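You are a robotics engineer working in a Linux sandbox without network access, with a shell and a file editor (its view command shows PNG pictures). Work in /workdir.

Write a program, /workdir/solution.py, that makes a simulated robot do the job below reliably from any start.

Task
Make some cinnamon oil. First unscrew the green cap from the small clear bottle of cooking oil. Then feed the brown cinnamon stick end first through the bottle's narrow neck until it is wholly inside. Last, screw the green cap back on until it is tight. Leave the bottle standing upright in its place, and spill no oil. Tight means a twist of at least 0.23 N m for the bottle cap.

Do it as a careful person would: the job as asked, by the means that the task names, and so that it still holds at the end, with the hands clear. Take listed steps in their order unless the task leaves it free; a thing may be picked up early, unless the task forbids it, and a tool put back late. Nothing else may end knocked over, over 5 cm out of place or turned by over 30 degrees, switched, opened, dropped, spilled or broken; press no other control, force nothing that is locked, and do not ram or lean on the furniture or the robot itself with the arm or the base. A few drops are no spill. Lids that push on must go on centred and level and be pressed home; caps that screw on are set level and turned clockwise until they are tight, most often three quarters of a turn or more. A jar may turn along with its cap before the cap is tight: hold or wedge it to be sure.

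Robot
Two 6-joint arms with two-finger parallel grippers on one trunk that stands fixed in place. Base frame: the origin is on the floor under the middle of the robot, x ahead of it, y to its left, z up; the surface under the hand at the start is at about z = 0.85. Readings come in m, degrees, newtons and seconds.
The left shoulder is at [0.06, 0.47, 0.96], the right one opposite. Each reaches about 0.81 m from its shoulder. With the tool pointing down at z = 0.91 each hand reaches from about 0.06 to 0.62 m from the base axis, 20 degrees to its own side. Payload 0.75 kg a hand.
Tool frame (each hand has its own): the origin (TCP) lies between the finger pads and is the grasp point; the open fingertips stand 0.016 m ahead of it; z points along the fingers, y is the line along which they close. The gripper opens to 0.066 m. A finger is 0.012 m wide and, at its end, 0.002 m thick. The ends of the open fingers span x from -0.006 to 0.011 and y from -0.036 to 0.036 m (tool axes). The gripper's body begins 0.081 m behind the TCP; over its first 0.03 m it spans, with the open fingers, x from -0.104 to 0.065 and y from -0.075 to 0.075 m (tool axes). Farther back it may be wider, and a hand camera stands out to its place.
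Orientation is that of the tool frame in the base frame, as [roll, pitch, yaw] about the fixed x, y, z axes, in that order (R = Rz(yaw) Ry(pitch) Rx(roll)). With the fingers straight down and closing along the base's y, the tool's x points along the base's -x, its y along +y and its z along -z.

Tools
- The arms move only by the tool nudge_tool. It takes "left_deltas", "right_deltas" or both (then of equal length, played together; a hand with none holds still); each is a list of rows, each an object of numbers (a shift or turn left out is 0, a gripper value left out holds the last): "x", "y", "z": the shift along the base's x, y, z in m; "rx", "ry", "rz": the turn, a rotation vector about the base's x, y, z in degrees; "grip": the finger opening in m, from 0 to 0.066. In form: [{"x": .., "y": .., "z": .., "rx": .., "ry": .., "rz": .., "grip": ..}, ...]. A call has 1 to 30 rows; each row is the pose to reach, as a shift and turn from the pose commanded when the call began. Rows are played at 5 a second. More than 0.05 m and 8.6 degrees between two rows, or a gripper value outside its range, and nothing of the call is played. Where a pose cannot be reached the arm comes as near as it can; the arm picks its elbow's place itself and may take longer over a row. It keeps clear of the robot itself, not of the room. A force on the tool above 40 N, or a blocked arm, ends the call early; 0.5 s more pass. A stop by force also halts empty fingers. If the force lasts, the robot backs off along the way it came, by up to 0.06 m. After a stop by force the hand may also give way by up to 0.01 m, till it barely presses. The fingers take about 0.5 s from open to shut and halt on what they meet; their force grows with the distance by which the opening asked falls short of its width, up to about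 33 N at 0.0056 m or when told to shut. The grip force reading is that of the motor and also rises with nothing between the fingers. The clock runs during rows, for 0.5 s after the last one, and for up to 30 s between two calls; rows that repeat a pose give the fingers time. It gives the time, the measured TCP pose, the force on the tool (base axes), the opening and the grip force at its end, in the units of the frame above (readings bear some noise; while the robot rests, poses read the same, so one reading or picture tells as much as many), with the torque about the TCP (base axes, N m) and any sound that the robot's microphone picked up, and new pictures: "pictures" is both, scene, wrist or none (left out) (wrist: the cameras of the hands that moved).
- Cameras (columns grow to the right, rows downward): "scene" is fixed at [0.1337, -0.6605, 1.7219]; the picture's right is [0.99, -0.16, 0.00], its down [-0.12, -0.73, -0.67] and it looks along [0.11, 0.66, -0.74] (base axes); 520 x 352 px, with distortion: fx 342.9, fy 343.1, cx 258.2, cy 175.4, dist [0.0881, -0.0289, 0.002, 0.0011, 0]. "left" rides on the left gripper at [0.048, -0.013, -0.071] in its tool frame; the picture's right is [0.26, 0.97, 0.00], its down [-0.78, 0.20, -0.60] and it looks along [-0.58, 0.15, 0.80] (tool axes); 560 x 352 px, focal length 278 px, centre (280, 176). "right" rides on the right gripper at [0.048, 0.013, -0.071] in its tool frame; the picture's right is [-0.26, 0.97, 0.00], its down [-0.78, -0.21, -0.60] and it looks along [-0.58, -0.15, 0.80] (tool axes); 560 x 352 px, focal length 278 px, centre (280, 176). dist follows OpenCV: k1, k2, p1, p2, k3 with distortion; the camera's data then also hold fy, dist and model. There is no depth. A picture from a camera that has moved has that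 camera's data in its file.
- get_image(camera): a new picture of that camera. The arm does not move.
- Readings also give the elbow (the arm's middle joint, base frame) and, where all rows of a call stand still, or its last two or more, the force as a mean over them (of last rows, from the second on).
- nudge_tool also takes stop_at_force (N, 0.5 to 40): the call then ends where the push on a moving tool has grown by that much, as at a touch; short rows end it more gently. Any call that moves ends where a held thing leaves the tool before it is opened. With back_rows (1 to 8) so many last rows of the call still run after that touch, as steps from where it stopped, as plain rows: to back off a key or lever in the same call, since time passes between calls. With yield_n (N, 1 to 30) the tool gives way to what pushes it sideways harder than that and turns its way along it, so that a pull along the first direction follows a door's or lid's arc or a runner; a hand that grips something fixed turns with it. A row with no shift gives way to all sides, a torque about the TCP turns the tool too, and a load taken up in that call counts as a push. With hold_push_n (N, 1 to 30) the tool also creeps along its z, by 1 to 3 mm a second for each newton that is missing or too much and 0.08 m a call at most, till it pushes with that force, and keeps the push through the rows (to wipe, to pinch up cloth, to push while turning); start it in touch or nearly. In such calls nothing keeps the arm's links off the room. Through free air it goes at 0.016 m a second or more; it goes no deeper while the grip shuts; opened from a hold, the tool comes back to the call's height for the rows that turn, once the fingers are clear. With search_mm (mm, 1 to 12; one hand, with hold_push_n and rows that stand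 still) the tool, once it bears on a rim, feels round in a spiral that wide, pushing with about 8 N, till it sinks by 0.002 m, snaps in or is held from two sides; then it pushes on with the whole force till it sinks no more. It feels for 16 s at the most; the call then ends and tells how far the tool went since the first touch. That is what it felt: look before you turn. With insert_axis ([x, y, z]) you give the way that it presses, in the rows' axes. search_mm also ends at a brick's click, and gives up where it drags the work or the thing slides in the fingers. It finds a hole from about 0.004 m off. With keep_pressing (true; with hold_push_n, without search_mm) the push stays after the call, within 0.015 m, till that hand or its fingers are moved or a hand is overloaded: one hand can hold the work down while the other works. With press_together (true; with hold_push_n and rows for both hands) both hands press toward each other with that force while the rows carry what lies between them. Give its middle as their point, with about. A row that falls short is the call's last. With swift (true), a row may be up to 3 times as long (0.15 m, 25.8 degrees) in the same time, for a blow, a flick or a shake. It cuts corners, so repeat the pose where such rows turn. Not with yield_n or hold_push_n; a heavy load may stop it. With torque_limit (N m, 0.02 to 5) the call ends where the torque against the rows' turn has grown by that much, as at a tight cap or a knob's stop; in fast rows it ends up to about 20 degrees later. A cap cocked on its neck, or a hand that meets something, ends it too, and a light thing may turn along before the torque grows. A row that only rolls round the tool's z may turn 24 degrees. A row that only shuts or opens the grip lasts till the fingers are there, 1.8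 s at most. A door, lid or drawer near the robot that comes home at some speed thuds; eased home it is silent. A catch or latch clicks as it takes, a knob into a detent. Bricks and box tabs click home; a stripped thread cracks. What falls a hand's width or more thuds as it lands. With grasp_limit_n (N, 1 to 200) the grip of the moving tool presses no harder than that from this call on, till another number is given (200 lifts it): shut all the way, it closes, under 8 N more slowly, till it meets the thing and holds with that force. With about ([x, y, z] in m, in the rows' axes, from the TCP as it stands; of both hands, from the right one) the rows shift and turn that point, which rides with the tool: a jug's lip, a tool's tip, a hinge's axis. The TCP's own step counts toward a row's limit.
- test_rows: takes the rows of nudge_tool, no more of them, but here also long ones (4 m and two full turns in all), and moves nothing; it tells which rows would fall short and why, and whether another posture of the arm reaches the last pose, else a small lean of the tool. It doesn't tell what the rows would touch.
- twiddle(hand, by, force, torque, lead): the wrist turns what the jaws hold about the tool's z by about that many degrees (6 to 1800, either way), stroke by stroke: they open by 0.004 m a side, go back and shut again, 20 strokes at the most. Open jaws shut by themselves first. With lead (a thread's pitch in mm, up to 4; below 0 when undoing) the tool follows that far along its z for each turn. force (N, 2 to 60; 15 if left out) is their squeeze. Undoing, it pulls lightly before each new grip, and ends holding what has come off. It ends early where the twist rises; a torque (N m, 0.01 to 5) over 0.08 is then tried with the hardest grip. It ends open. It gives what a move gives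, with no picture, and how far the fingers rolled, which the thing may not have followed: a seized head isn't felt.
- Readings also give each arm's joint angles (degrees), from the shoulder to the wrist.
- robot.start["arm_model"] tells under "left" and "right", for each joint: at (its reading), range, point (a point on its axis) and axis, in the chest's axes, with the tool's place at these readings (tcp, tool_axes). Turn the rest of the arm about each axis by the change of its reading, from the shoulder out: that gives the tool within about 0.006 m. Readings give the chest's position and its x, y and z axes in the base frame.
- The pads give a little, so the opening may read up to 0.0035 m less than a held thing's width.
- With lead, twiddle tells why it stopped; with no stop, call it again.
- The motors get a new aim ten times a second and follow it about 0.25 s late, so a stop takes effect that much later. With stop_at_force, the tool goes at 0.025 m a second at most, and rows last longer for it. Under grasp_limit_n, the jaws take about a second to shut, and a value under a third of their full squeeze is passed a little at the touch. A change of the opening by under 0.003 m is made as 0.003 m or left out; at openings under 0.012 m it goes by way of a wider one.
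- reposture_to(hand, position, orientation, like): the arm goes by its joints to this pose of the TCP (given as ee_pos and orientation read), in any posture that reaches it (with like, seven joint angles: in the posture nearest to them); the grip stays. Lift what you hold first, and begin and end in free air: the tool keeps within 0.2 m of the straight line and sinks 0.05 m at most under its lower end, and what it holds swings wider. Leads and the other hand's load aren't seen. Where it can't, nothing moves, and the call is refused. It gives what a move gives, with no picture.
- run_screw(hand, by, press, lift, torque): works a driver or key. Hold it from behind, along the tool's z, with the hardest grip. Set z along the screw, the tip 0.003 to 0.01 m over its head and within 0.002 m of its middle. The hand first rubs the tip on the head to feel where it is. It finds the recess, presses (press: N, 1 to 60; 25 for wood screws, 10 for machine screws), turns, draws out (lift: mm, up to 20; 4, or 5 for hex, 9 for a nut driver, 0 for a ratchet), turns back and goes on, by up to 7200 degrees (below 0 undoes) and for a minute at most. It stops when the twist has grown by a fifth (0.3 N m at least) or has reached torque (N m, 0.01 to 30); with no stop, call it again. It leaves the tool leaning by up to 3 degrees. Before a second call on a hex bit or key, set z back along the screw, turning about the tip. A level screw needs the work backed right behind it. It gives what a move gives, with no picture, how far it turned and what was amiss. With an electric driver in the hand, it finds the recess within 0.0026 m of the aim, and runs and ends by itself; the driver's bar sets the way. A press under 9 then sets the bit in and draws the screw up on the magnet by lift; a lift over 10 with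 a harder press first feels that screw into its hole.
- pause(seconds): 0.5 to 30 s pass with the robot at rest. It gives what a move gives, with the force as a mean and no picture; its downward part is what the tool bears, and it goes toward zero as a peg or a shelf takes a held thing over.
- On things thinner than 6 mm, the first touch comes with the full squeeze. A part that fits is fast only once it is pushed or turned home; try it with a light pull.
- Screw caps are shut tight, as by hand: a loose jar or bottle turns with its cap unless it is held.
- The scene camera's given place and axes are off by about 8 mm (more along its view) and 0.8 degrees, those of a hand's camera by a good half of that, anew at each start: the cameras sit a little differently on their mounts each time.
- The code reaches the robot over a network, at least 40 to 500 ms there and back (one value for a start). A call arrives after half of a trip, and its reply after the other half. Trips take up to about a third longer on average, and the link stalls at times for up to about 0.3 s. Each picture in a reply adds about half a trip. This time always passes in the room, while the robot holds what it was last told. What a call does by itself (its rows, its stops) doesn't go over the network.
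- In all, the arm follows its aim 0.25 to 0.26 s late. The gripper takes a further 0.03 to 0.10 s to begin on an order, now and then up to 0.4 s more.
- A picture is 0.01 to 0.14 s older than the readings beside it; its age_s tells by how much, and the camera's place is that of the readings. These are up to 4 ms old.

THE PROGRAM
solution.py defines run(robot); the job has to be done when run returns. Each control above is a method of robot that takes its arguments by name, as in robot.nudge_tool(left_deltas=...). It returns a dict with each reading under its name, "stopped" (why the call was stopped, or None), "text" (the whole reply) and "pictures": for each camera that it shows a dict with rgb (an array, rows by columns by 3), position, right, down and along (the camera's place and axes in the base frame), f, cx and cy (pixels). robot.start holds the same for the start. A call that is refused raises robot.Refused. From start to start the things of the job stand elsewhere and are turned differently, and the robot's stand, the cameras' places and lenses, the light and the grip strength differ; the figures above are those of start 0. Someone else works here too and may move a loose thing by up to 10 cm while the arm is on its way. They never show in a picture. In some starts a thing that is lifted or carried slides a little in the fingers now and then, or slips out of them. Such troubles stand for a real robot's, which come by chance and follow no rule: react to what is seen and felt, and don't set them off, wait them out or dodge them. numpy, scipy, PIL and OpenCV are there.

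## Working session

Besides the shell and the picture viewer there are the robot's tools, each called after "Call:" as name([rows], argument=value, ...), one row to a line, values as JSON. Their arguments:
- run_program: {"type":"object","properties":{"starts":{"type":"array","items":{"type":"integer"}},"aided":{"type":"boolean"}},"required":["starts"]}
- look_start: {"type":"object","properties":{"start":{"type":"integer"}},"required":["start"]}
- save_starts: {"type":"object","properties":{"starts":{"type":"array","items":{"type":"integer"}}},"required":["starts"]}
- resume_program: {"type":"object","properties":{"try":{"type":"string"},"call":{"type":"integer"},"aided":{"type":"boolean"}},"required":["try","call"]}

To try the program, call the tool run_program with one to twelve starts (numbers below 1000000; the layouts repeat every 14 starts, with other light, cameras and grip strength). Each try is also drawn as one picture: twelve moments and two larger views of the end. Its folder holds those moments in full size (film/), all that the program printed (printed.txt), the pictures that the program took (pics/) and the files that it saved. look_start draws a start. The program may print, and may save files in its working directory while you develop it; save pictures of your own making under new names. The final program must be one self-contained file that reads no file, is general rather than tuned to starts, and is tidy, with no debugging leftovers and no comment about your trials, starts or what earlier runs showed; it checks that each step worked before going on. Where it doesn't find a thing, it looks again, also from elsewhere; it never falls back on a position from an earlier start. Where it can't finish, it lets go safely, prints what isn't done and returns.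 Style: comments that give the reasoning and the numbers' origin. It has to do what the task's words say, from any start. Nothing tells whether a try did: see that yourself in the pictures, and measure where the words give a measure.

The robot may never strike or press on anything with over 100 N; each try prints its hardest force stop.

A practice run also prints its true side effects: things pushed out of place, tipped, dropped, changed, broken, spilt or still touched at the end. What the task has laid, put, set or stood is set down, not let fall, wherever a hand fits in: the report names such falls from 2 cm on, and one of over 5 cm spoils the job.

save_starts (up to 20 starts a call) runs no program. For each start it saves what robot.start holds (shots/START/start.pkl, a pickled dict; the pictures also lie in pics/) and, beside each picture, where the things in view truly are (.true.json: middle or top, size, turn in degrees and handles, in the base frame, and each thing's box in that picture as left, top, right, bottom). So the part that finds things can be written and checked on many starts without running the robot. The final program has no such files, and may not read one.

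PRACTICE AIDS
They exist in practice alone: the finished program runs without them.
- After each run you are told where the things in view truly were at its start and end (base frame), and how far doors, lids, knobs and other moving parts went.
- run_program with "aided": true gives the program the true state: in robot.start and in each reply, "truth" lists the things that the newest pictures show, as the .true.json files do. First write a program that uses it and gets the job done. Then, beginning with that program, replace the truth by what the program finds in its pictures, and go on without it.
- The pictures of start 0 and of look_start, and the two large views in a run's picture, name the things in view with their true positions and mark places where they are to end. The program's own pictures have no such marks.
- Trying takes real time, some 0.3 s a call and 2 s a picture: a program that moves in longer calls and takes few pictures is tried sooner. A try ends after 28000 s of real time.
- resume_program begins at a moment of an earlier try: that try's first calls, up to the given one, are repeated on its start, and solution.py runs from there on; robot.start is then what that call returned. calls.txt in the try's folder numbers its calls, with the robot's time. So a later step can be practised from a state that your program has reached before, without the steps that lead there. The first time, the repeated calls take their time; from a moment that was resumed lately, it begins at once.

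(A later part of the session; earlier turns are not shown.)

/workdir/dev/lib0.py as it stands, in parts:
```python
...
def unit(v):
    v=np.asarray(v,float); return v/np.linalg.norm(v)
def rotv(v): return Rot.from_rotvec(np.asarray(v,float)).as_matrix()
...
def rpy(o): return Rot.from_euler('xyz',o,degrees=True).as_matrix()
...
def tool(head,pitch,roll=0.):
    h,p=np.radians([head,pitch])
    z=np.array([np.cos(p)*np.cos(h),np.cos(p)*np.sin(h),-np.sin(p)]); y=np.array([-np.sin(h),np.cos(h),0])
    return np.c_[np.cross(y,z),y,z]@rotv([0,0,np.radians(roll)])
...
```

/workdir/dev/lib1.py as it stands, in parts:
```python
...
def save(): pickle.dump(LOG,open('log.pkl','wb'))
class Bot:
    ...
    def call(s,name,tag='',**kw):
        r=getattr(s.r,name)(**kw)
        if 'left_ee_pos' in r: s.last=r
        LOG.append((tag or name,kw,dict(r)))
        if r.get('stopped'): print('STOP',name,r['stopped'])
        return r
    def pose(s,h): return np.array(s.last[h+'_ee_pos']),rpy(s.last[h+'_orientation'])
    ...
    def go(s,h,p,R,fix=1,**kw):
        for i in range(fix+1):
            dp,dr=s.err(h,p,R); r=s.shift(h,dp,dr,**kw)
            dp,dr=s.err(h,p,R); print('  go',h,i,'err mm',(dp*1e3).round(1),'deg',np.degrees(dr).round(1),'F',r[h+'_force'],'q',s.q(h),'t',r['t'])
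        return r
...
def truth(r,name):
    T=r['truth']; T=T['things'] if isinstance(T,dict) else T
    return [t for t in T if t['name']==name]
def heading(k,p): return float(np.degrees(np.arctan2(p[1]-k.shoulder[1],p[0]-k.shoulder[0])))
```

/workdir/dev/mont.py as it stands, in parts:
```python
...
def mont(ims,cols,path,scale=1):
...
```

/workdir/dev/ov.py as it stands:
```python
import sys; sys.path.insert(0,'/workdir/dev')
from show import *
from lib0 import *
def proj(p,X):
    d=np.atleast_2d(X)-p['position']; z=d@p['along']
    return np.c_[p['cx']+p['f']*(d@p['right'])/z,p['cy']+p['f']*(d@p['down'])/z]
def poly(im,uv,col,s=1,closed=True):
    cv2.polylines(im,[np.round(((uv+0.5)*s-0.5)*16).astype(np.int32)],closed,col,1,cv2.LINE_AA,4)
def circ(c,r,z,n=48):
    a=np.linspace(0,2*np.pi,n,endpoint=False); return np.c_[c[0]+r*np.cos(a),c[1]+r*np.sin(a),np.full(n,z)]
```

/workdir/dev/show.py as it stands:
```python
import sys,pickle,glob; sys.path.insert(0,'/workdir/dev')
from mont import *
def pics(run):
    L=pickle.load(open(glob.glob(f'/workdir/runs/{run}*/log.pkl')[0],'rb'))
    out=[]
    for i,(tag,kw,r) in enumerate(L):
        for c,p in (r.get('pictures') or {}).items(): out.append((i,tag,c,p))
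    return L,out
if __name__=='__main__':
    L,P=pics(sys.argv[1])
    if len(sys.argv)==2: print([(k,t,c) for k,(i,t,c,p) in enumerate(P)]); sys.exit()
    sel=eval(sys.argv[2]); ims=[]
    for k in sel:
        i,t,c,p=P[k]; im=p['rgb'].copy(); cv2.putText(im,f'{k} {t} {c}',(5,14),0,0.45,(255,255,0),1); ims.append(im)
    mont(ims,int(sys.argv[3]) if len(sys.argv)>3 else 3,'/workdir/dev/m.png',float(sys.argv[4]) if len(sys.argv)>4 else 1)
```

View /workdir/dev/m.png

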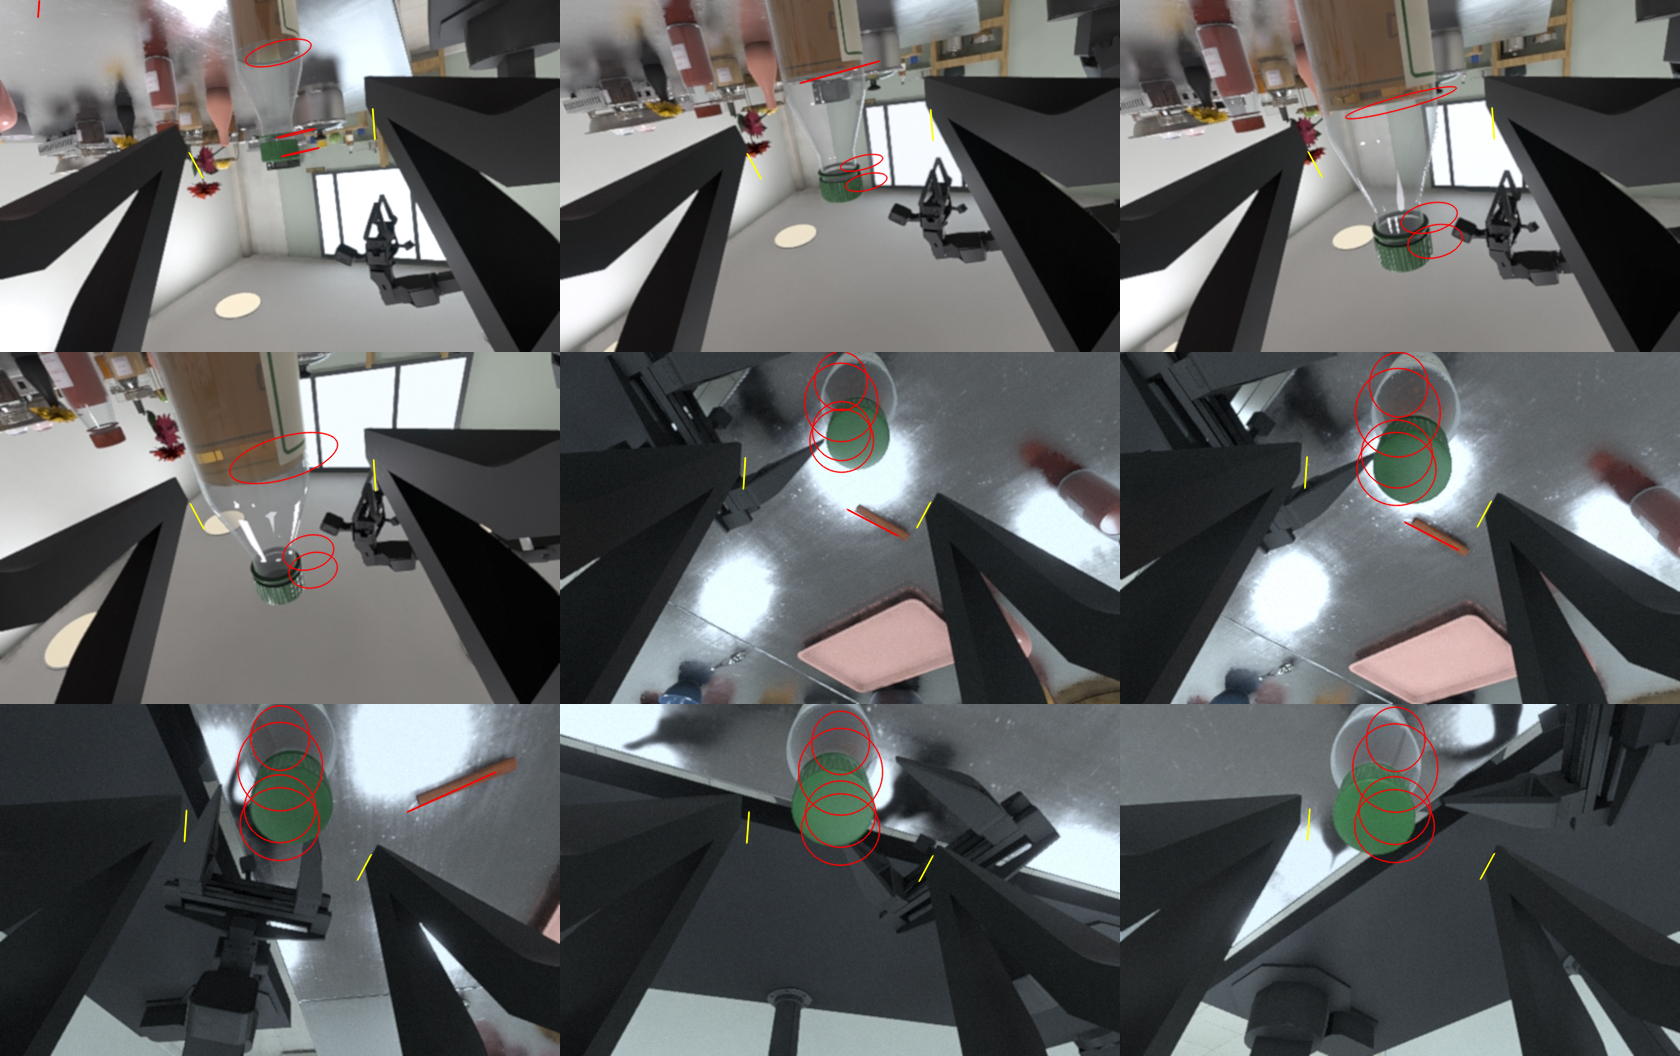

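```bash
cd /workdir; python3 -c "
import sys; sys.path.insert(0,'dev')
from ov import *
np.set_printoptions(precision=4,suppress=True,linewidth=150)
ims=[]
for s in range(8):
  d=pickle.load(open(f'shots/{s}/start.pkl','rb'))
  for c in ['left','right']:
    p=d['pictures'][c]; im=p['rgb'].copy()
    im=(255*(im/255.)**0.6).astype(np.uint8)
    pos=np.array(d[c+'_ee_pos']);R=rpy(d[c+'_orientation'])
    for y in(-.033,.033): poly(im,proj(p,pos+np.array([[-.006,y,.016],[.011,y,.016]])@R.T),(255,255,0))
    ims.append(im[40:220,110:450])
mont(ims,4,'dev/m.png',1.2)
"
```

```text
(no output)
```

View /workdir/dev/m.png

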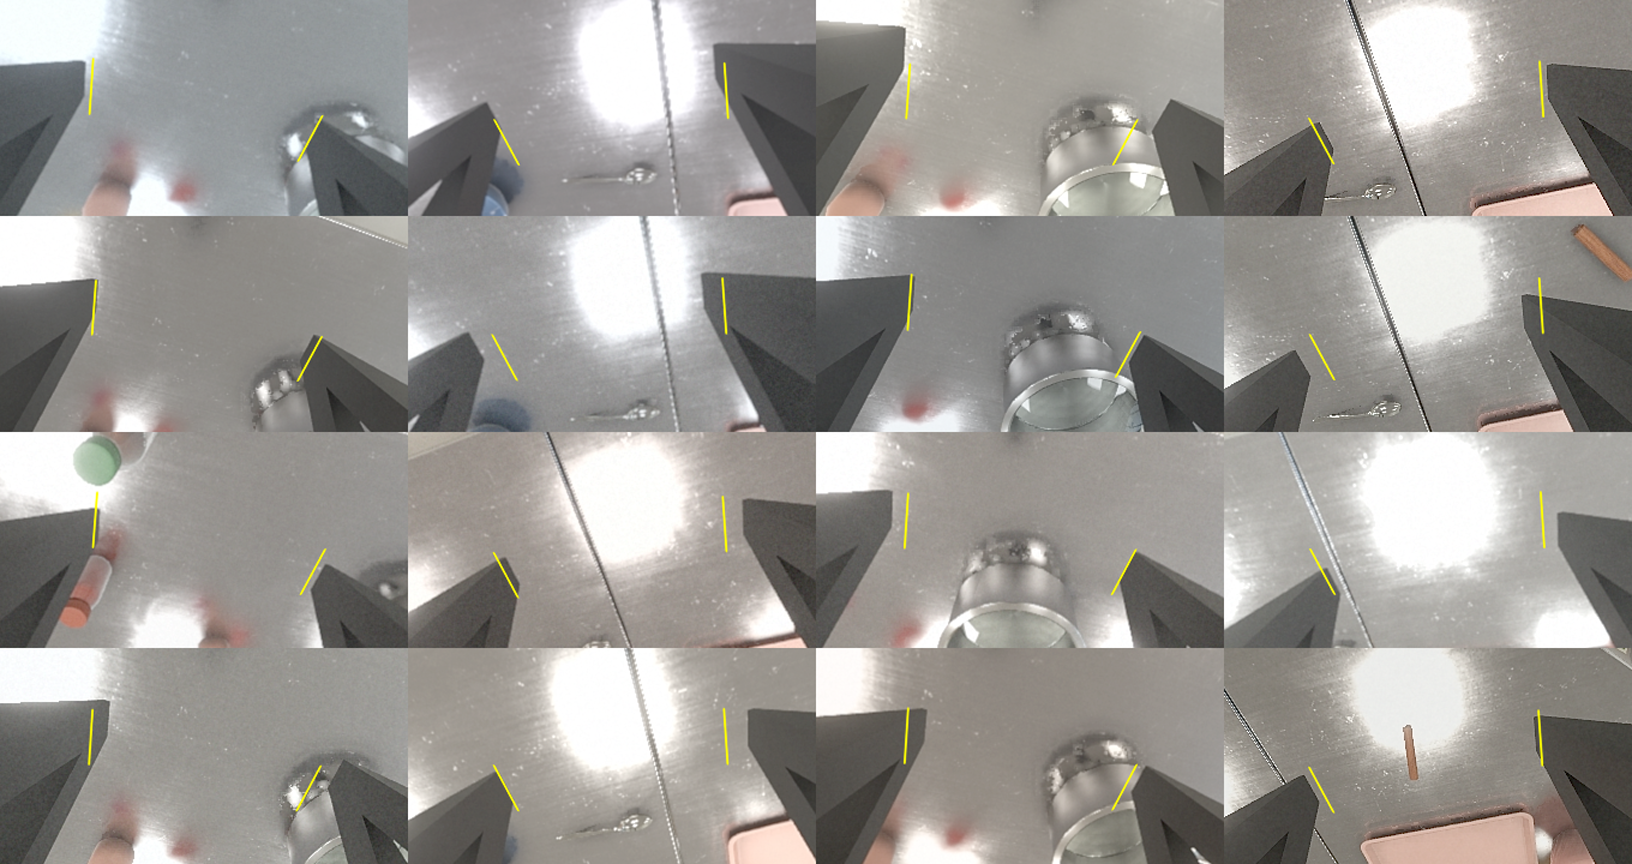

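```bash
cd /workdir; python3 -c "
import sys; sys.path.insert(0,'dev')
from ov import *
L,P=pics('002')
def z(k,x0,y0,w,h,s,g=0.6):
    im=P[k][3]['rgb'][y0:y0+h,x0:x0+w]; im=(255*(im/255.)**g).astype(np.uint8)
    return cv2.resize(im,None,fx=s,fy=s,interpolation=cv2.INTER_CUBIC)
mont([z(3,130,110,100,100,5),z(3,340,60,100,100,5),z(7,220,80,100,100,5),z(11,235,190,100,100,5,.8),z(9,230,100,100,100,5,.8),z(14,230,0,166,166,3,.8)],3,'dev/m.png')
"
```

```text
(no output)
```

View /workdir/dev/m.png

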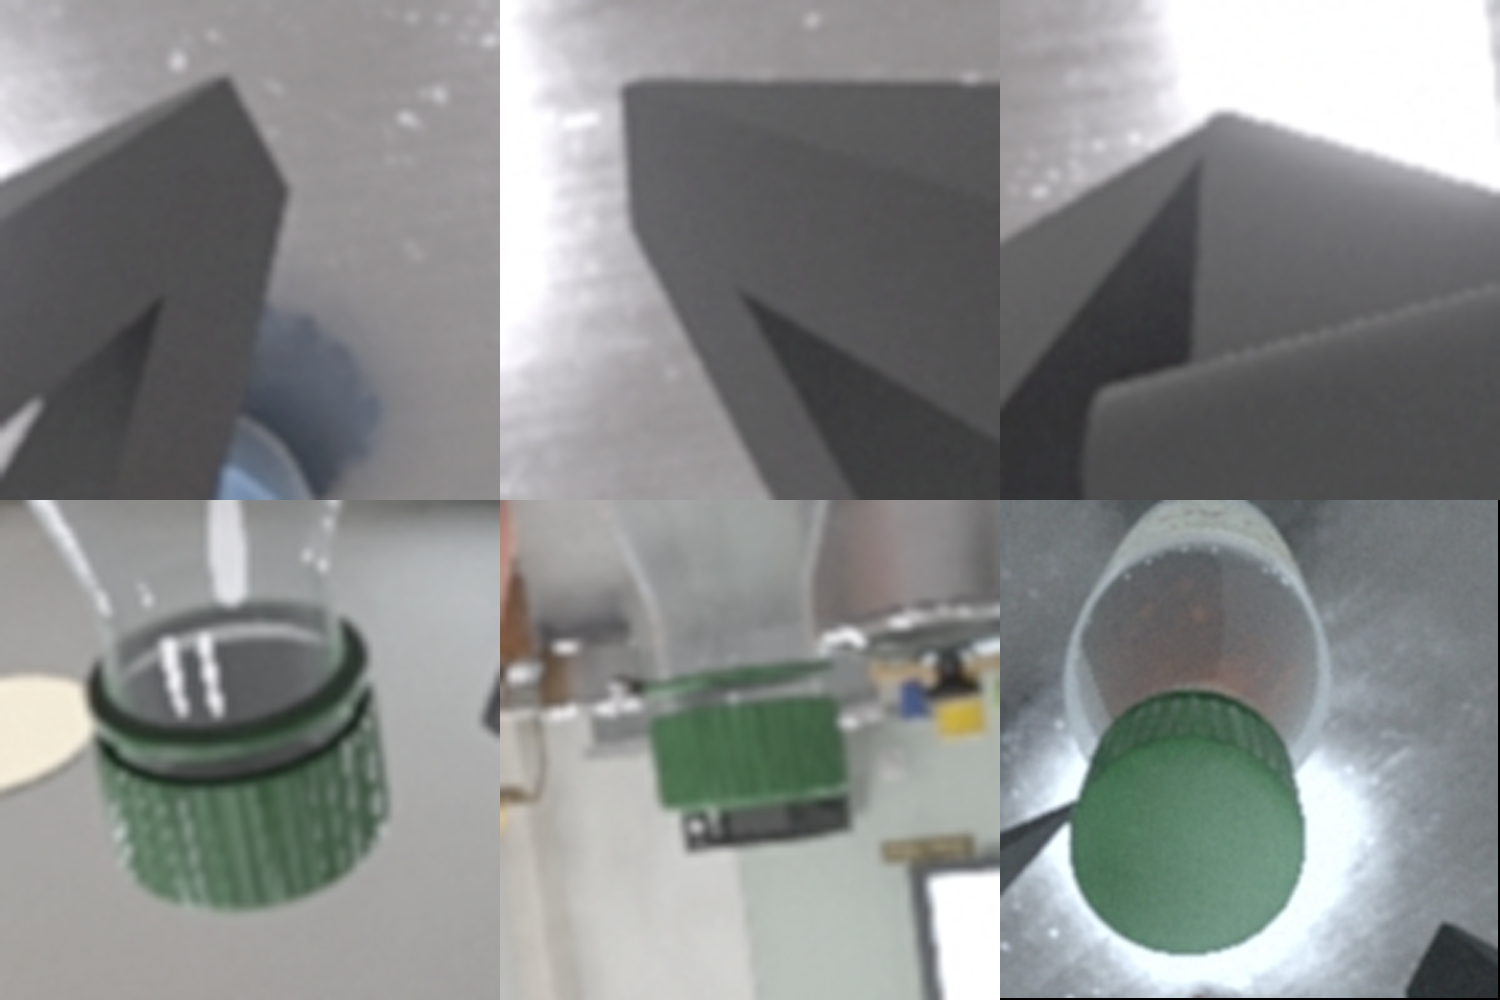

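Call:
save_starts(starts=[20,21,22,23,24,25,26,27,28,29,30,31,32,33,34,35,36,37,38,39])

```text
shots/20: start.pkl, pics/000_scene.true.json, pics/000_right.true.json, pics/000_left.true.json
shots/21: start.pkl, pics/000_scene.true.json, pics/000_right.true.json, pics/000_left.true.json
shots/22: start.pkl, pics/000_scene.true.json, pics/000_right.true.json, pics/000_left.true.json
shots/23: start.pkl, pics/000_scene.true.json, pics/000_right.true.json, pics/000_left.true.json
shots/24: start.pkl, pics/000_scene.true.json, pics/000_right.true.json, pics/000_left.true.json
shots/25: start.pkl, pics/000_scene.true.json, pics/000_right.true.json, pics/000_left.true.json
shots/26: start.pkl, pics/000_scene.true.json, pics/000_right.true.json, pics/000_left.true.json
shots/27: start.pkl, pics/000_scene.true.json, pics/000_right.true.json, pics/000_left.true.json
shots/28: start.pkl, pics/000_scene.true.json, pics/000_right.true.json, pics/000_left.true.json
shots/29: start.pkl, pics/000_scene.true.json, pics/000_right.true.json, pics/000_left.true.json
shots/30: start.pkl, pics/000_scene.true.json, pics/000_right.true.json, pics/000_left.true.json
shots/31: start.pkl, pics/000_scene.true.json, pics/000_right.true.json, pics/000_left.true.json
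shots/32: start.pkl, pics/000_scene.true.json, pics/000_right.true.json, pics/000_left.true.json
shots/33: start.pkl, pics/000_scene.true.json, pics/000_right.true.json, pics/000_left.true.json
shots/34: start.pkl, pics/000_scene.true.json, pics/000_right.true.json, pics/000_left.true.json
shots/35: start.pkl, pics/000_scene.true.json, pics/000_right.true.json, pics/000_left.true.json
shots/36: start.pkl, pics/000_scene.true.json, pics/000_right.true.json, pics/000_left.true.json
shots/37: start.pkl, pics/000_scene.true.json, pics/000_right.true.json, pics/000_left.true.json
shots/38: start.pkl, pics/000_scene.true.json, pics/000_right.true.json, pics/000_left.true.json
shots/39: start.pkl, pics/000_scene.true.json, pics/000_right.true.json, pics/000_left.true.json
```

```bash
cd /workdir; cat > dev/fing.py <<'E'
import sys; sys.path.insert(0,'/workdir/dev')
from ov import *
from scipy.ndimage import map_coordinates
np.set_printoptions(precision=2,suppress=True,linewidth=150)
def mount(c):
    s=1 if c=='right' else -1
    al=unit([-0.5767,-s*0.1526,0.8026]); rt=np.array([-s*0.2563,0.9666,0]); rt=unit(rt-al*(rt@al))
    return np.array([0.0485,s*0.0129,-0.0708]),np.c_[rt,np.cross(al,rt),al]
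def model(g,w):
    x0,x1,kb,mb,ka,ma,th,y0=g; out=[]
    for s in(-1,1):
        t=np.linspace(.002,.035,16); u=np.linspace(.12,.88,8)
        h=w/2+y0
        out.append((np.c_[x0+(x1-x0)*u,np.full(8,s*h),np.full(8,.016)],np.array([1.,0,0]),s))
        out.append((np.c_[x0-kb*t,s*(h+mb*t),.016-t],np.array([kb,-s*mb,1.]),s))
        t=np.linspace(.002,.028,16)
        out.append((np.c_[x1+ka*t,s*(h+th+ma*t),.016-t],np.array([ka,s*ma,-1.]),s))
    X=np.vstack([o[0] for o in out]); D=np.vstack([np.tile(unit(o[1]),(len(o[0]),1)) for o in out]); S=np.concatenate([np.full(len(o[0]),o[2]) for o in out])
    return X,D,S
def pr(c,d,X):
    t,R=mount(c); Y=(X-t-d[:3])@(rotv(d[3:6])@R)
    return np.array([280,176])-0.5+277.7*Y[:,:2]/Y[:,2:]
def normals(c,d,X,D,S):
    u=pr(c,d,X); t=pr(c,d,X+1e-4*D)-u; t/=np.linalg.norm(t,axis=1)[:,None]
    return u,np.c_[t[:,1],-t[:,0]]*S[:,None]
def samp(G,uv): return map_coordinates(G,[uv[...,1],uv[...,0]],order=1,mode='nearest')
def edges(G,u,n,k):
    s=np.arange(-k,k+.01,.25); Pp=u[:,None]+n[:,None]*s[None,:,None]
    g=samp(G,Pp+n[:,None]*.75)-samp(G,Pp-n[:,None]*.75)
    j=np.clip(g.argmax(1),1,len(s)-2); i=np.arange(len(u))
    W=np.maximum(g-0.5*g[i,j][:,None],0)*(np.abs(s[None]-s[j][:,None])<2)
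    return u+n*((W*s).sum(1)/np.maximum(W.sum(1),1e-9))[:,None],g[i,j]
def coarse(c,G,g,w):
    X,D,S=model(g,w); u,n=normals(c,np.zeros(6),X,D,S)
    a=np.arange(-.012,.0121,.001); T=np.stack(np.meshgrid(a,a,a),-1).reshape(-1,3)
    t,R=mount(c); Y=(X[None]-t-T[:,None])@R; U=np.array([279.5,175.5])+277.7*Y[...,:2]/Y[...,2:]
    sc=np.clip(samp(G,U+3*n)-samp(G,U-3*n),-.4,.4).mean(1)
    return np.r_[T[sc.argmax()],0,0,0]
if __name__=='__main__':
    g=np.array([0,.011,.4,0,.2,.3,.002,0])
    L,P=pics('002')
    # hand-picked outline points, start 0 right camera, open fingers
    im=P[3][3]['rgb'].copy()
    X,D,S=model(g,.066); d=np.array([-.004,.002,0,0,0,0])
    G=np.log(cv2.GaussianBlur(im.astype(np.float32).mean(2),(0,0),.7)+10)
    pts={0:[(175.5,125),(187,147.5)],1:[(187,147.5),(142,330)],2:[(175.5,125),(10,205)],3:[(364.5,78),(366.5,106)],4:[(366.5,106),(480,330)],5:[(368,76),(550,77.5)]}
    sl=np.cumsum([0,8,16,16,8,16,16])
    def res(v):
        X,D,S=model(v[:8],.066); u=pr('right',np.r_[v[8:],0,0,0],X); r=[]
        for k,(a,b) in pts.items():
            a=np.array(a);t=unit(np.array(b)-a); r.append((u[sl[k]:sl[k+1]]-a)@np.array([t[1],-t[0]]))
        return np.r_[np.concatenate(r),(v[:8]-g)/np.array([.004,.002,.3,.02,.3,.3,.001,.001]),v[8:]/.004]
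    o=least_squares(res,np.r_[g,0,0,0],x_scale='jac'); print(o.x*1e3,o.cost); g=o.x[:8]
    views=[]
    for s in range(40):
        dd=pickle.load(open(f'shots/{s}/start.pkl','rb'))
        for c in('left','right'):
            G=np.log(cv2.GaussianBlur(dd['pictures'][c]['rgb'].astype(np.float32).mean(2),(0,0),.7)+10)
            views.append([c,[(G,.066)],coarse(c,G,g,.066),dd['pictures'][c]['rgb']])
    for k,w in((4,.054),(5,.032)):
        views[1][1].append((np.log(cv2.GaussianBlur(P[k][3]['rgb'].astype(np.float32).mean(2),(0,0),.7)+10),w))
    for k in (6,4,3,2):
        obs=[]
        for c,ims,d,_ in views:
            o=[]
            for G,w in ims:
                u,n=normals(c,d,*model(g,w)); e,st=edges(np.exp(G),u,n,k); o.append((w,e,n,st>8))
            obs.append(o)
        def res(v):
            r=[]
            for i,(c,ims,_,_) in enumerate(views):
                d=v[8+6*i:14+6*i]
                for w,e,n,ok in obs[i]: r.append((((pr(c,d,model(v[:8],w)[0])-e)*n).sum(1)*ok)/.4)
                r.append(d/np.r_[[.004]*3,[.006]*3]*.7)
            return np.concatenate(r)
        from scipy.sparse import lil_matrix
        sp=lil_matrix((len(res(np.r_[g,np.concatenate([v[2] for v in views])])),8+6*len(views))); sp[:,:8]=1; a=0
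        for i,v in enumerate(views):
            m=80*len(v[1])+6; sp[a:a+m,8+6*i:14+6*i]=1; a+=m
        o=least_squares(res,np.r_[g,np.concatenate([v[2] for v in views])],jac_sparsity=sp,x_scale='jac',loss='cauchy',f_scale=1.5,max_nfev=25)
        g=o.x[:8]; Dd=o.x[8:].reshape(-1,6)
        for v,d in zip(views,Dd): v[2]=d
        print(k,g*1e3,'med res',np.median(np.abs(o.fun))*.4)
        for j in(0,1): print('  mean',Dd[j::2,:3].mean(0)*1e3,np.degrees(Dd[j::2,3:].mean(0)),'sd',Dd[j::2,:3].std(0)*1e3,np.degrees(Dd[j::2,3:].std(0)),'max',np.abs(Dd[j::2,:3]).max(0)*1e3)
    print(Dd[:2,:3]*1e3,np.degrees(Dd[:2,3:]))
    ims=[]
    for c,_,d,rgb in views[:16]:
        im=rgb.copy()
        for u in pr(c,d,model(g,.066)[0]): cv2.circle(im,tuple(np.round(u*16).astype(int)),10,(255,0,0),-1,cv2.LINE_AA,4)
        ims.append(im[40:260,90:490])
    mont(ims,4,'dev/m.png')
E
time python3 dev/fing.py
```

```text
[  2.16  11.34 241.64  28.82 194.21 434.31   2.15  -0.12  -3.51   1.06  -2.38] 3.4047139749767887
6 [  1.71  11.45 258.53  40.74 197.26 438.65   2.    -0.13] med res 0.22941853543561364
  mean [ 1.86 -0.18  0.68] [0.12 0.05 0.03] sd [4.47 3.   4.78] [0.15 0.1  0.14] max [10.95  9.83 13.17]
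  mean [ 2.49 -0.55  0.51] [-0.08  0.03 -0.06] sd [4.   2.63 4.62] [0.17 0.13 0.17] max [10.9   5.12  9.95]
4 [  1.48  11.48 284.16  62.53 198.65 436.9    1.95  -0.14] med res 0.16634964913164896
  mean [ 1.88 -0.16  0.62] [0.17 0.05 0.04] sd [4.49 2.98 4.9 ] [0.16 0.11 0.17] max [10.93  9.8  14.16]
  mean [ 2.5  -0.58  0.52] [-0.13  0.03 -0.07] sd [4.02 2.63 4.74] [0.2  0.14 0.2 ] max [10.93  5.04 10.09]
3 [  1.48  11.44 311.03  75.16 199.42 435.61   1.83  -0.14] med res 0.12592615447152286
  mean [ 1.86 -0.14  0.55] [0.21 0.02 0.05] sd [4.5  2.97 4.96] [0.17 0.11 0.19] max [10.95  9.78 14.59]
  mean [ 2.47 -0.59  0.47] [-0.16  0.   -0.08] sd [4.02 2.62 4.81] [0.21 0.14 0.21] max [10.85  4.96 10.06]
2 [  1.46  11.43 323.24  81.29 199.78 435.65   1.75  -0.13] med res 0.10835549838452854
  mean [ 1.85 -0.14  0.52] [0.22 0.01 0.06] sd [4.5  2.97 4.98] [0.17 0.11 0.19] max [10.96  9.76 14.62]
  mean [ 2.45 -0.6   0.45] [-0.17 -0.01 -0.08] sd [4.01 2.61 4.83] [0.21 0.14 0.21] max [10.81  4.9  10.06]
[[-0.05  2.07  2.92]
 [-3.33  0.87 -2.55]] [[ 0.33 -0.04 -0.02]
 [-0.08 -0.23 -0.25]]
real	0m36.318s
user	0m35.428s
sys	0m0.965s
```

View /workdir/dev/m.png

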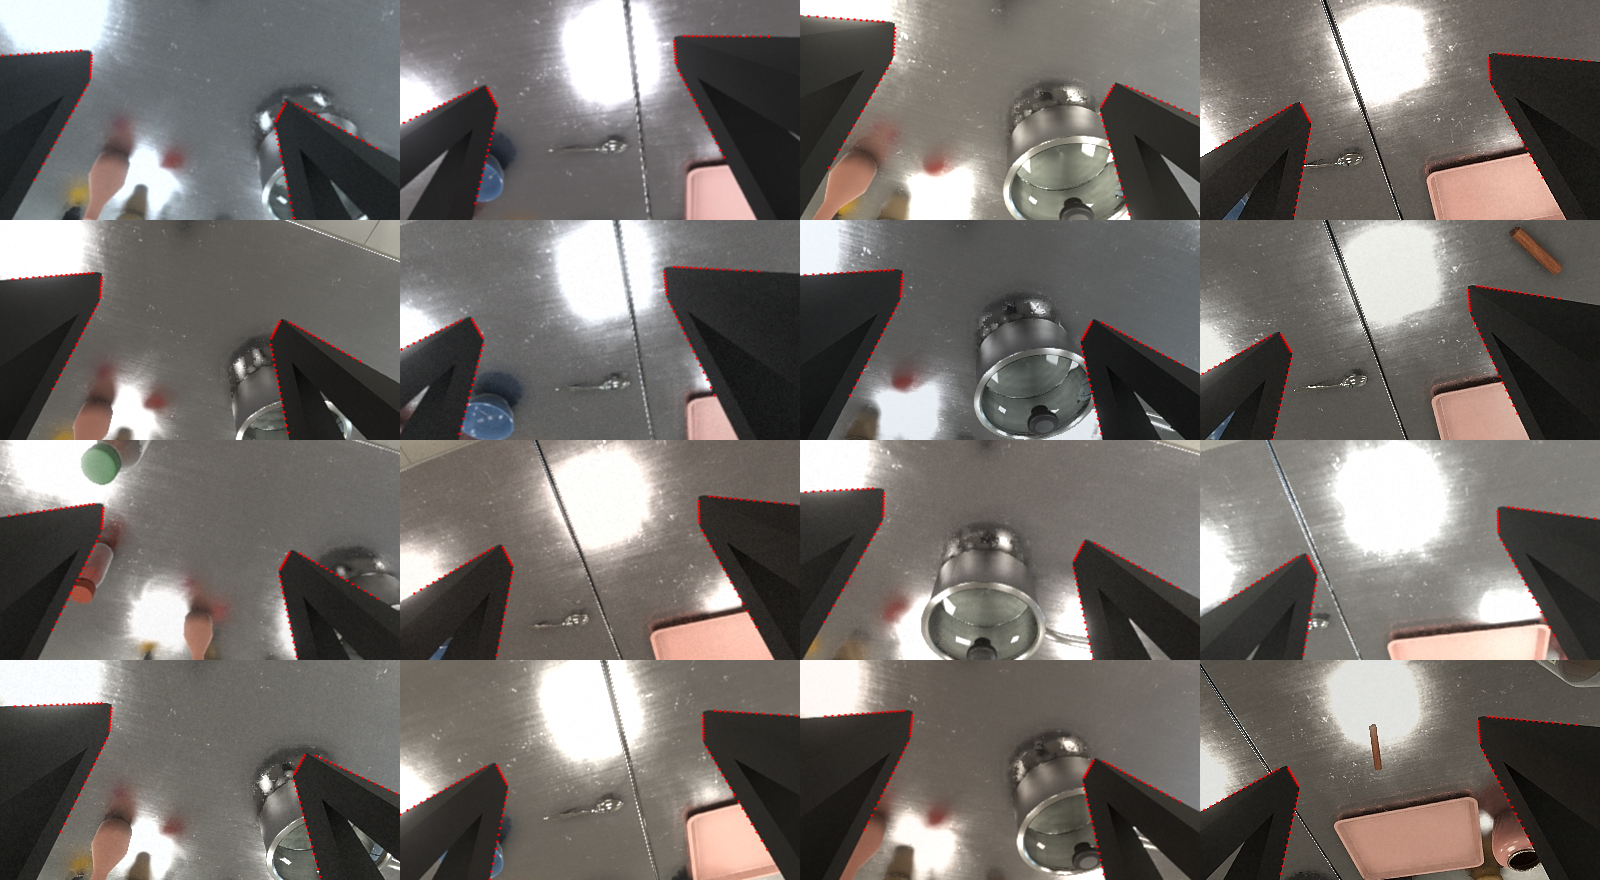

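```bash
cd /workdir; cat > dev/e2.py <<'E'
def run(robot):
    np.set_printoptions(suppress=True,linewidth=150)
    B=Bot(robot)
    b=np.array(truth(robot.start,'cooking oil bottle')[0]['centre']); cap=np.array([b[0],b[1],1.023])
    def view(h,dh,pitch,roll,dist,dz=0):
        hd=heading(B.kin[h],b); R=tool(hd+dh,pitch,roll); p=cap+[0,0,dz]-dist*R[:,2]
        B.go(h,p,R,fix=0,step=0.04,ang=8.4,hold=1,pictures='wrist',tag='v')
    try:
        for g in (0.045,0.025,0.066):
            B.call('nudge_tool',tag='grip',left_deltas=[{'grip':g}]*3,right_deltas=[{'grip':g}]*3,pictures='wrist')
        hr=B.pose('right'); hl=B.pose('left')
        for a in [(0,45,0,.2),(0,45,0,.12),(0,30,0,.18,-.05),(20,30,0,.14,-.05),(-20,30,0,.14,-.05),(-20,15,0,.14,-.05),(0,15,0,.14,-.06),(15,15,20,.12,-.05),(0,0,0,.1,-.05),(0,15,-20,.1,-.03),
                  (0,45,0,.1),(0,45,45,.1),(0,45,90,.1),(0,45,130,.1),(0,30,165,.1,.05),(0,10,165,.08,.08),(0,0,165,.03,.09),(-25,0,165,.03,.09),(25,0,165,.03,.09),(0,45,100,.15),(0,45,0,.2)]: view('right',*a)
        B.go('right',*hr,fix=0)
        for a in [(0,60,0,.2),(0,60,0,.1),(0,90,0,.08),(0,90,0,.04),(0,90,40,.04),(0,90,80,.04),(0,90,120,.04),(0,90,160,.04),(0,90,90,.04),(0,90,20,.04),(0,90,-40,.04),(0,90,-80,.04),(0,90,-120,.04),(0,90,-160,.04),(0,90,-90,.04),(0,90,0,.06),
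                  (0,70,0,.06),(30,60,0,.06),(-30,60,0,.06),(0,45,0,.08),(0,45,60,.08),(0,45,-60,.08),(0,20,0,.12,-.03)]: view('left',*a)
    finally: save()
E
cat dev/lib0.py dev/lib1.py dev/e2.py > solution.py
```

```text
(no output)
```

Call:
run_program(starts=[0,14,28], aided=true)

```text
start 0: the program ran to its end; ended at 96 s after 48 calls; force stops 2, the hardest at 42 N; side effects: none; picture: runs/004_start0/film.png
truly, at the start (base frame, m): cooking oil bottle middle [0.305, 0.061, 0.939], turned -155.0 degrees; cinnamon stick middle [0.459, -0.028, 0.856], turned 14.0 degrees; saucepan lid middle [0.5, 0.717, 0.965], turned 90.0 degrees; teaspoon middle [0.54, -0.54, 0.857], turned 90.0 degrees; dahlia middle [0.66, 0.388, 0.952], turned -1.0 degrees; bottle cap middle [0.305, 0.061, 1.023], turned -155.0 degrees; bud vase middle [0.633, 0.4, 0.917], turned 0.0 degrees; saucepan middle [0.5, 0.8, 0.899], turned 90.0 degrees; bottle cap middle [0.569, 0.18, 0.961], turned 0.0 degrees
truly, at the end (base frame, m): cooking oil bottle middle [0.305, 0.061, 0.939], turned -155.0 degrees; cinnamon stick middle [0.459, -0.028, 0.856], turned 14.0 degrees; bottle cap middle [0.305, 0.061, 1.023], turned -155.0 degrees; bottle cap middle [0.569, 0.18, 0.961], turned 0.0 degrees; chilli sauce bottle middle [0.569, 0.18, 0.908], turned 0.0 degrees
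02.1 -79.7] t 52.8
  go left 0 err mm [-14.6  -6.1   1.9] deg [-0.   0.1 -4.3] F [17.9, -15.6, 10.2] q [  57.2   25.9   53.2   -0.1  100.9 -117.6] t 55.0
  go left 0 err mm [-18.5  -9.8  -3.5] deg [-0.3  0.5 -3.2] F [12.8, 13.2, -7.1] q [  56.8   25.9   52.1   -0.6  101.9 -159.3] t 57.2
  go left 0 err mm [ 0.5 -3.4  0.6] deg [-0.6  1.3  2.5] F [22.8, -2.7, 13.6] q [ 59.5  24.3  55.5  -1.4 100.  -92.4] t 59.9
  go left 0 err mm [20.1 11.3  0. ] deg [0.2 2.  4.6] F [5.7, 4.4, 2.1] q [ 62.5  24.2  55.6  -1.7  99.1 -21.5] t 62.7
  go left 0 err mm [20.4  9.7 -1.6] deg [0.1 0.3 2.7] F [-14.6, 18.2, -10.7] q [ 61.9  24.8  54.3  -0.2 100.8  39.9] t 65.4
STOP nudge_tool stopped in row 7 (left hand): the arm was blocked (hand on the other arm); the commanded pose is now the measured one
  go left 0 err mm [36.9 19.2 -3.1] deg [ 0.2 -1.  12.6] F [2.7, -4.0, 3.6] q [ 63.7  25.7  52.5   1.  102.2  72.2] t 67.7
  go left 0 err mm [23.8 12.8  1.4] deg [-0.1 -0.6  4.9] F [-16.9, 2.6, -0.9] q [ 62.1  25.6  53.6   0.5 101.3 118.2] t 70.2
  go left 0 err mm [-2.6 -3.7 -5.7] deg [-1.1  0.1 -0.3] F [-23.2, 15.7, -8.6] q [ 58.8  26.   51.4  -0.6 103.5 159.8] t 72.4
  go left 0 err mm [-21.7  -9.    7.5] deg [ 0.1 -0.2 -4.1] F [0.5, -2.0, -1.1] q [56.2 26.  54.1  0.2 99.8 91.2] t 75.3
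  go left 0 err mm [-26.6 -10.   -1.9] deg [-0.2 -0.  -6.4] F [14.0, 4.0, -5.5] q [ 55.8  29.1  43.2  -0.1 108.    3. ] t 78.7
STOP nudge_tool stopped in row 2 (left hand): the force on the tool passed its limit at 40 N (the readings are from after the stop) (hand on the other arm); the commanded pose is now the measured one
  go left 0 err mm [-35.4   6.7  -5.1] deg [-15.7 -10.2  -5.8] F [-12.3, 17.9, -10.6] q [ 55.9  26.8  47.2  -0.2 104.8   2.5] t 79.9
  go left 0 err mm [-30.9 -19.4 -13.9] deg [ 1.   2.  -5.5] F [24.6, 3.8, 16.3] q [ 65.4   1.2  89.  -22.8  66.5  46.6] t 81.9
  go left 0 err mm [15.2 16.5  4. ] deg [-0.4 -0.3  1.1] F [8.1, 0.9, 0.9] q [ 52.2   3.2  89.   19.8  65.3 -42.7] t 84.6
  go left 0 err mm [14.2  3.7 16.7] deg [-2.9 -1.   4.3] F [7.7, -10.9, 3.8] q [ 60.2 -13.5 113.9   2.9  37.8  -5.1] t 86.6
  go left 0 err mm [ 2.8 -0.2  4.5] deg [-0.6 -1.6  1.4] F [-1.2, -3.1, -7.6] q [ 58.3 -14.2 113.    3.8  37.6 -63.9] t 89.1
  go left 0 err mm [ -0.3  -2.9 -11.7] deg [-2.7  0.4 -1.4] F [-2.5, 7.4, -4.1] q [ 60.2 -14.3 109.7  -4.3  41.9  63.8] t 93.1
  go left 0 err mm [-4.2  9.5 -6.6] deg [-0.  -8.5 -4.4] F [3.0, -11.6, 0.3] q [  60.9  -25.6  141.9 -120.3    3.5  129.4] t 96.3

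start 14: the program ran to its end; ended at 87 s after 48 calls; force stops 2, the hardest at 40 N; side effects: none; picture: runs/004_start14/film.png
truly, at the start (base frame, m): cooking oil bottle middle [0.305, 0.061, 0.939], turned -155.0 degrees; cinnamon stick middle [0.459, -0.028, 0.856], turned 14.0 degrees; saucepan lid middle [0.5, 0.717, 0.965], turned 90.0 degrees; teaspoon middle [0.54, -0.54, 0.857], turned 90.0 degrees; dahlia middle [0.66, 0.388, 0.952], turned -1.0 degrees; bottle cap middle [0.305, 0.061, 1.023], turned -155.0 degrees; bud vase middle [0.633, 0.4, 0.917], turned 0.0 degrees; saucepan middle [0.5, 0.8, 0.899], turned 90.0 degrees; bottle cap middle [0.569, 0.18, 0.961], turned 0.0 degrees
truly, at the end (base frame, m): cooking oil bottle middle [0.305, 0.061, 0.939], turned -155.0 degrees; cinnamon stick middle [0.459, -0.028, 0.856], turned 14.0 degrees; bottle cap middle [0.305, 0.061, 1.023], turned -155.0 degrees; bottle cap middle [0.569, 0.18, 0.961], turned 0.0 degrees; chilli sauce bottle middle [0.569, 0.18, 0.908], turned 0.0 degrees; ceramic pot middle [0.703, -0.015, 0.902], turned 80.0 degrees
2.4] deg [ 0.4  0.4 -4.1] F [13.3, -8.4, 9.8] q [  57.4   25.6   52.8   -0.2  101.  -117.7] t 49.4
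  go left 0 err mm [-17.   -8.2  -4.7] deg [ 0.   0.9 -3.5] F [12.5, 9.9, -1.0] q [  57.2   25.7   52.2   -0.8  101.6 -158.6] t 51.5
  go left 0 err mm [ 2.3 -1.6  3.6] deg [0.  0.4 3.2] F [20.8, -2.3, 14.5] q [ 59.3  24.3  56.   -0.3  99.4 -93.1] t 54.0
  go left 0 err mm [18.9 10.2  4.9] deg [0.1 1.4 4. ] F [-2.4, 14.7, -7.7] q [ 62.2  24.3  56.3  -1.2  98.6 -21.1] t 56.6
  go left 0 err mm [20.5 10.1 -1.6] deg [ 0.  -0.   3.3] F [-13.6, 9.8, -7.3] q [ 61.8  25.1  53.8   0.1 101.2  39.4] t 59.1
  go left 0 err mm [34.7 19.3 -4.4] deg [ 0.3 -1.1  9.5] F [-29.4, -2.5, -0.5] q [ 63.4  26.   51.9   1.1 102.5  75. ] t 61.3
STOP nudge_tool stopped in row 3 (left hand): the force on the tool passed its limit at 40 N (the readings are from after the stop) (hand on the other arm); the commanded pose is now the measured one
  go left 0 err mm [42.6 24.3 -4.4] deg [ 0.7 -0.9 40.3] F [6.1, -11.7, 7.5] q [ 64.5  26.1  51.6   1.2 102.5  85.3] t 62.5
  go left 0 err mm [26.5 13.3 -1.1] deg [-0.8 -0.8  5.5] F [-18.2, 1.6, -3.4] q [ 62.5  26.   52.4   0.3 102.6 158. ] t 65.4
  go left 0 err mm [-29.2 -21.9   1.5] deg [-0.6 -0.7 -6.4] F [-1.1, 9.5, 1.8] q [ 54.6  25.4  53.9   0.2 101.6  91.9] t 67.9
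STOP nudge_tool stopped in row 5 (left hand): the force on the tool passed its limit at 40 N (the readings are from after the stop) (hand on the other arm); the commanded pose is now the measured one
  go left 0 err mm [-36.7 -29.8  11.2] deg [ -0.8   0.2 -77.4] F [4.8, -5.1, 5.3] q [ 53.4  25.5  51.8  -0.1 103.6  71.7] t 69.4
  go left 0 err mm [-13.5  -2.1   7.8] deg [-0.6 -1.1 -2.6] F [17.6, -17.8, 7.4] q [57.4  7.3 80.7  0.2 73.2  0.9] t 72.3
  go left 0 err mm [-18.2 -15.4  -2.6] deg [-1.8  1.7 -2.1] F [24.0, 3.3, 2.2] q [ 67.2   1.7  90.  -22.7  67.   44.4] t 74.0
  go left 0 err mm [33.9 15.8 -6.5] deg [ 0.3 -3.3  4.6] F [-8.6, 9.4, -6.2] q [ 52.4   2.4  88.3  23.3  69.  -44.9] t 76.5
  go left 0 err mm [-2.   2.7  6.5] deg [-1.5 -0.5  0.1] F [7.8, -9.8, 5.1] q [ 59.1 -13.1 112.3  -0.3  37.3  -0.1] t 78.4
  go left 0 err mm [0.2 0.8 1.4] deg [-0.  -1.5  1.3] F [2.2, -6.5, -3.9] q [ 58.  -14.1 112.5   4.2  37.5 -64.3] t 80.9
  go left 0 err mm [ 1.4 -2.6 -5.9] deg [-2.5  0.  -0.9] F [-3.3, 7.1, -7.0] q [ 60.2 -14.3 110.7  -3.5  40.9  63.1] t 84.8
  go left 0 err mm [ -8.4  10.  -11.4] deg [  0.6 -11.2  -6.1] F [5.8, -9.1, 2.2] q [ 60.4 -25.6 140.2 -74.5   3.1  86.6] t 87.2

start 28: the program ran to its end; ended at 85 s after 48 calls; force stops 2, the hardest at 44 N; side effects: none; picture: runs/004_start28/film.png
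truly, at the start (base frame, m): cooking oil bottle middle [0.305, 0.061, 0.939], turned -155.0 degrees; cinnamon stick middle [0.459, -0.028, 0.856], turned 14.0 degrees; saucepan lid middle [0.5, 0.717, 0.965], turned 90.0 degrees; teaspoon middle [0.54, -0.54, 0.857], turned 90.0 degrees; dahlia middle [0.66, 0.388, 0.952], turned -1.0 degrees; bottle cap middle [0.305, 0.061, 1.023], turned -155.0 degrees; bud vase middle [0.633, 0.4, 0.917], turned 0.0 degrees; saucepan middle [0.5, 0.8, 0.899], turned 90.0 degrees; bottle cap middle [0.569, 0.18, 0.961], turned 0.0 degrees
truly, at the end (base frame, m): cooking oil bottle middle [0.305, 0.061, 0.939], turned -155.0 degrees; cinnamon stick middle [0.459, -0.028, 0.856], turned 14.0 degrees; bottle cap middle [0.305, 0.061, 1.023], turned -155.0 degrees; bottle cap middle [0.569, 0.18, 0.961], turned 0.0 degrees; chilli sauce bottle middle [0.569, 0.18, 0.908], turned 0.0 degrees
 101.6 -79.8] t 46.0
  go left 0 err mm [-13.2  -6.    1.1] deg [ 0.2  0.  -3.9] F [13.3, -10.0, 6.8] q [  57.3   25.7   53.3    0.   100.9 -117.9] t 47.8
  go left 0 err mm [-17.8  -9.6  -2.5] deg [-0.5  1.  -3.8] F [12.9, 11.2, -6.3] q [  57.1   25.7   52.6   -1.1  101.5 -158.4] t 49.8
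  go left 0 err mm [ 1.3 -1.9  1.9] deg [-0.4  1.1  2.9] F [21.5, -3.2, 12.1] q [ 59.6  24.5  55.5  -1.2  99.8 -92.7] t 52.2
  go left 0 err mm [21.9 11.3 -0.9] deg [0.  1.7 4.2] F [-1.7, 14.0, -5.5] q [ 62.7  24.3  55.2  -1.6  99.6 -20.9] t 54.8
  go left 0 err mm [19.8  8.5 -1.7] deg [-0.1  0.   3.4] F [-15.6, 16.6, -11.4] q [ 61.7  24.9  54.1  -0.1 101.1  39.1] t 57.2
STOP nudge_tool stopped in row 7 (left hand): the arm was blocked (hand on the other arm); the commanded pose is now the measured one
  go left 0 err mm [36.2 20.  -2.1] deg [ 0.  -1.2 11.9] F [0.0, 1.0, 0.9] q [ 63.6  26.2  51.8   1.1 102.6  72.8] t 59.3
  go left 0 err mm [23.9 12.1  1.3] deg [-0.5 -1.1  4.7] F [-17.2, 4.9, -4.8] q [ 62.   25.9  53.1   0.8 101.9 118.3] t 61.5
  go left 0 err mm [-4.5 -4.  -6.6] deg [-1.5  0.2 -0.7] F [-21.9, 18.2, -9.1] q [ 58.8  26.5  50.5  -1.  104.1 160. ] t 63.5
  go left 0 err mm [-22.5  -8.4  12.6] deg [-0.  -0.5 -4.5] F [6.1, -7.6, 0.3] q [56.1 26.4 54.4  0.5 99.5 91.5] t 66.1
  go left 0 err mm [-23.4 -10.2  -6.6] deg [-0.3 -0.7 -5.3] F [4.1, 16.1, -15.8] q [ 55.9  29.4  41.7   0.5 109.5   2.2] t 69.3
STOP nudge_tool stopped in row 2 (left hand): the force on the tool passed its limit at 40 N (the readings are from after the stop) (hand on the other arm); the commanded pose is now the measured one
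  go left 0 err mm [-32.    5.6  -9.1] deg [-14.9 -10.   -4.6] F [-7.9, 13.2, -8.5] q [ 56.1  25.6  48.2   0.1 104.2   1.7] t 70.3
  go left 0 err mm [-32.5 -18.1 -15. ] deg [ 0.6  1.5 -5.3] F [23.0, 7.3, 16.9] q [ 65.1   1.8  87.8 -22.1  67.3  45.6] t 72.1
  go left 0 err mm [16.1 16.6  2.9] deg [-0.1 -0.4  0.3] F [9.1, 0.2, 3.6] q [ 52.3   2.8  89.5  19.7  64.6 -41.8] t 74.5
  go left 0 err mm [15.   2.5 17.6] deg [-3.5 -1.1  4.9] F [8.8, -10.5, 4.1] q [ 60.1 -13.5 113.8   3.2  38.4  -6. ] t 76.3
  go left 0 err mm [1.8 0.6 6. ] deg [-0.3 -1.7  1.5] F [1.1, -4.1, -3.4] q [ 58.1 -14.  113.1   4.3  37.1 -64.3] t 78.5
  go left 0 err mm [ -0.8  -3.  -11.6] deg [-2.6  0.1 -1.3] F [-3.6, 9.1, -6.0] q [ 60.  -14.3 109.6  -3.9  41.9  63.5] t 82.3
  go left 0 err mm [-3.4  9.3 -8.1] deg [ 0.1 -8.4 -4.5] F [2.8, -11.3, 0.3] q [  61.2  -25.9  141.9 -114.5    3.7  123.8] t 85.4
```

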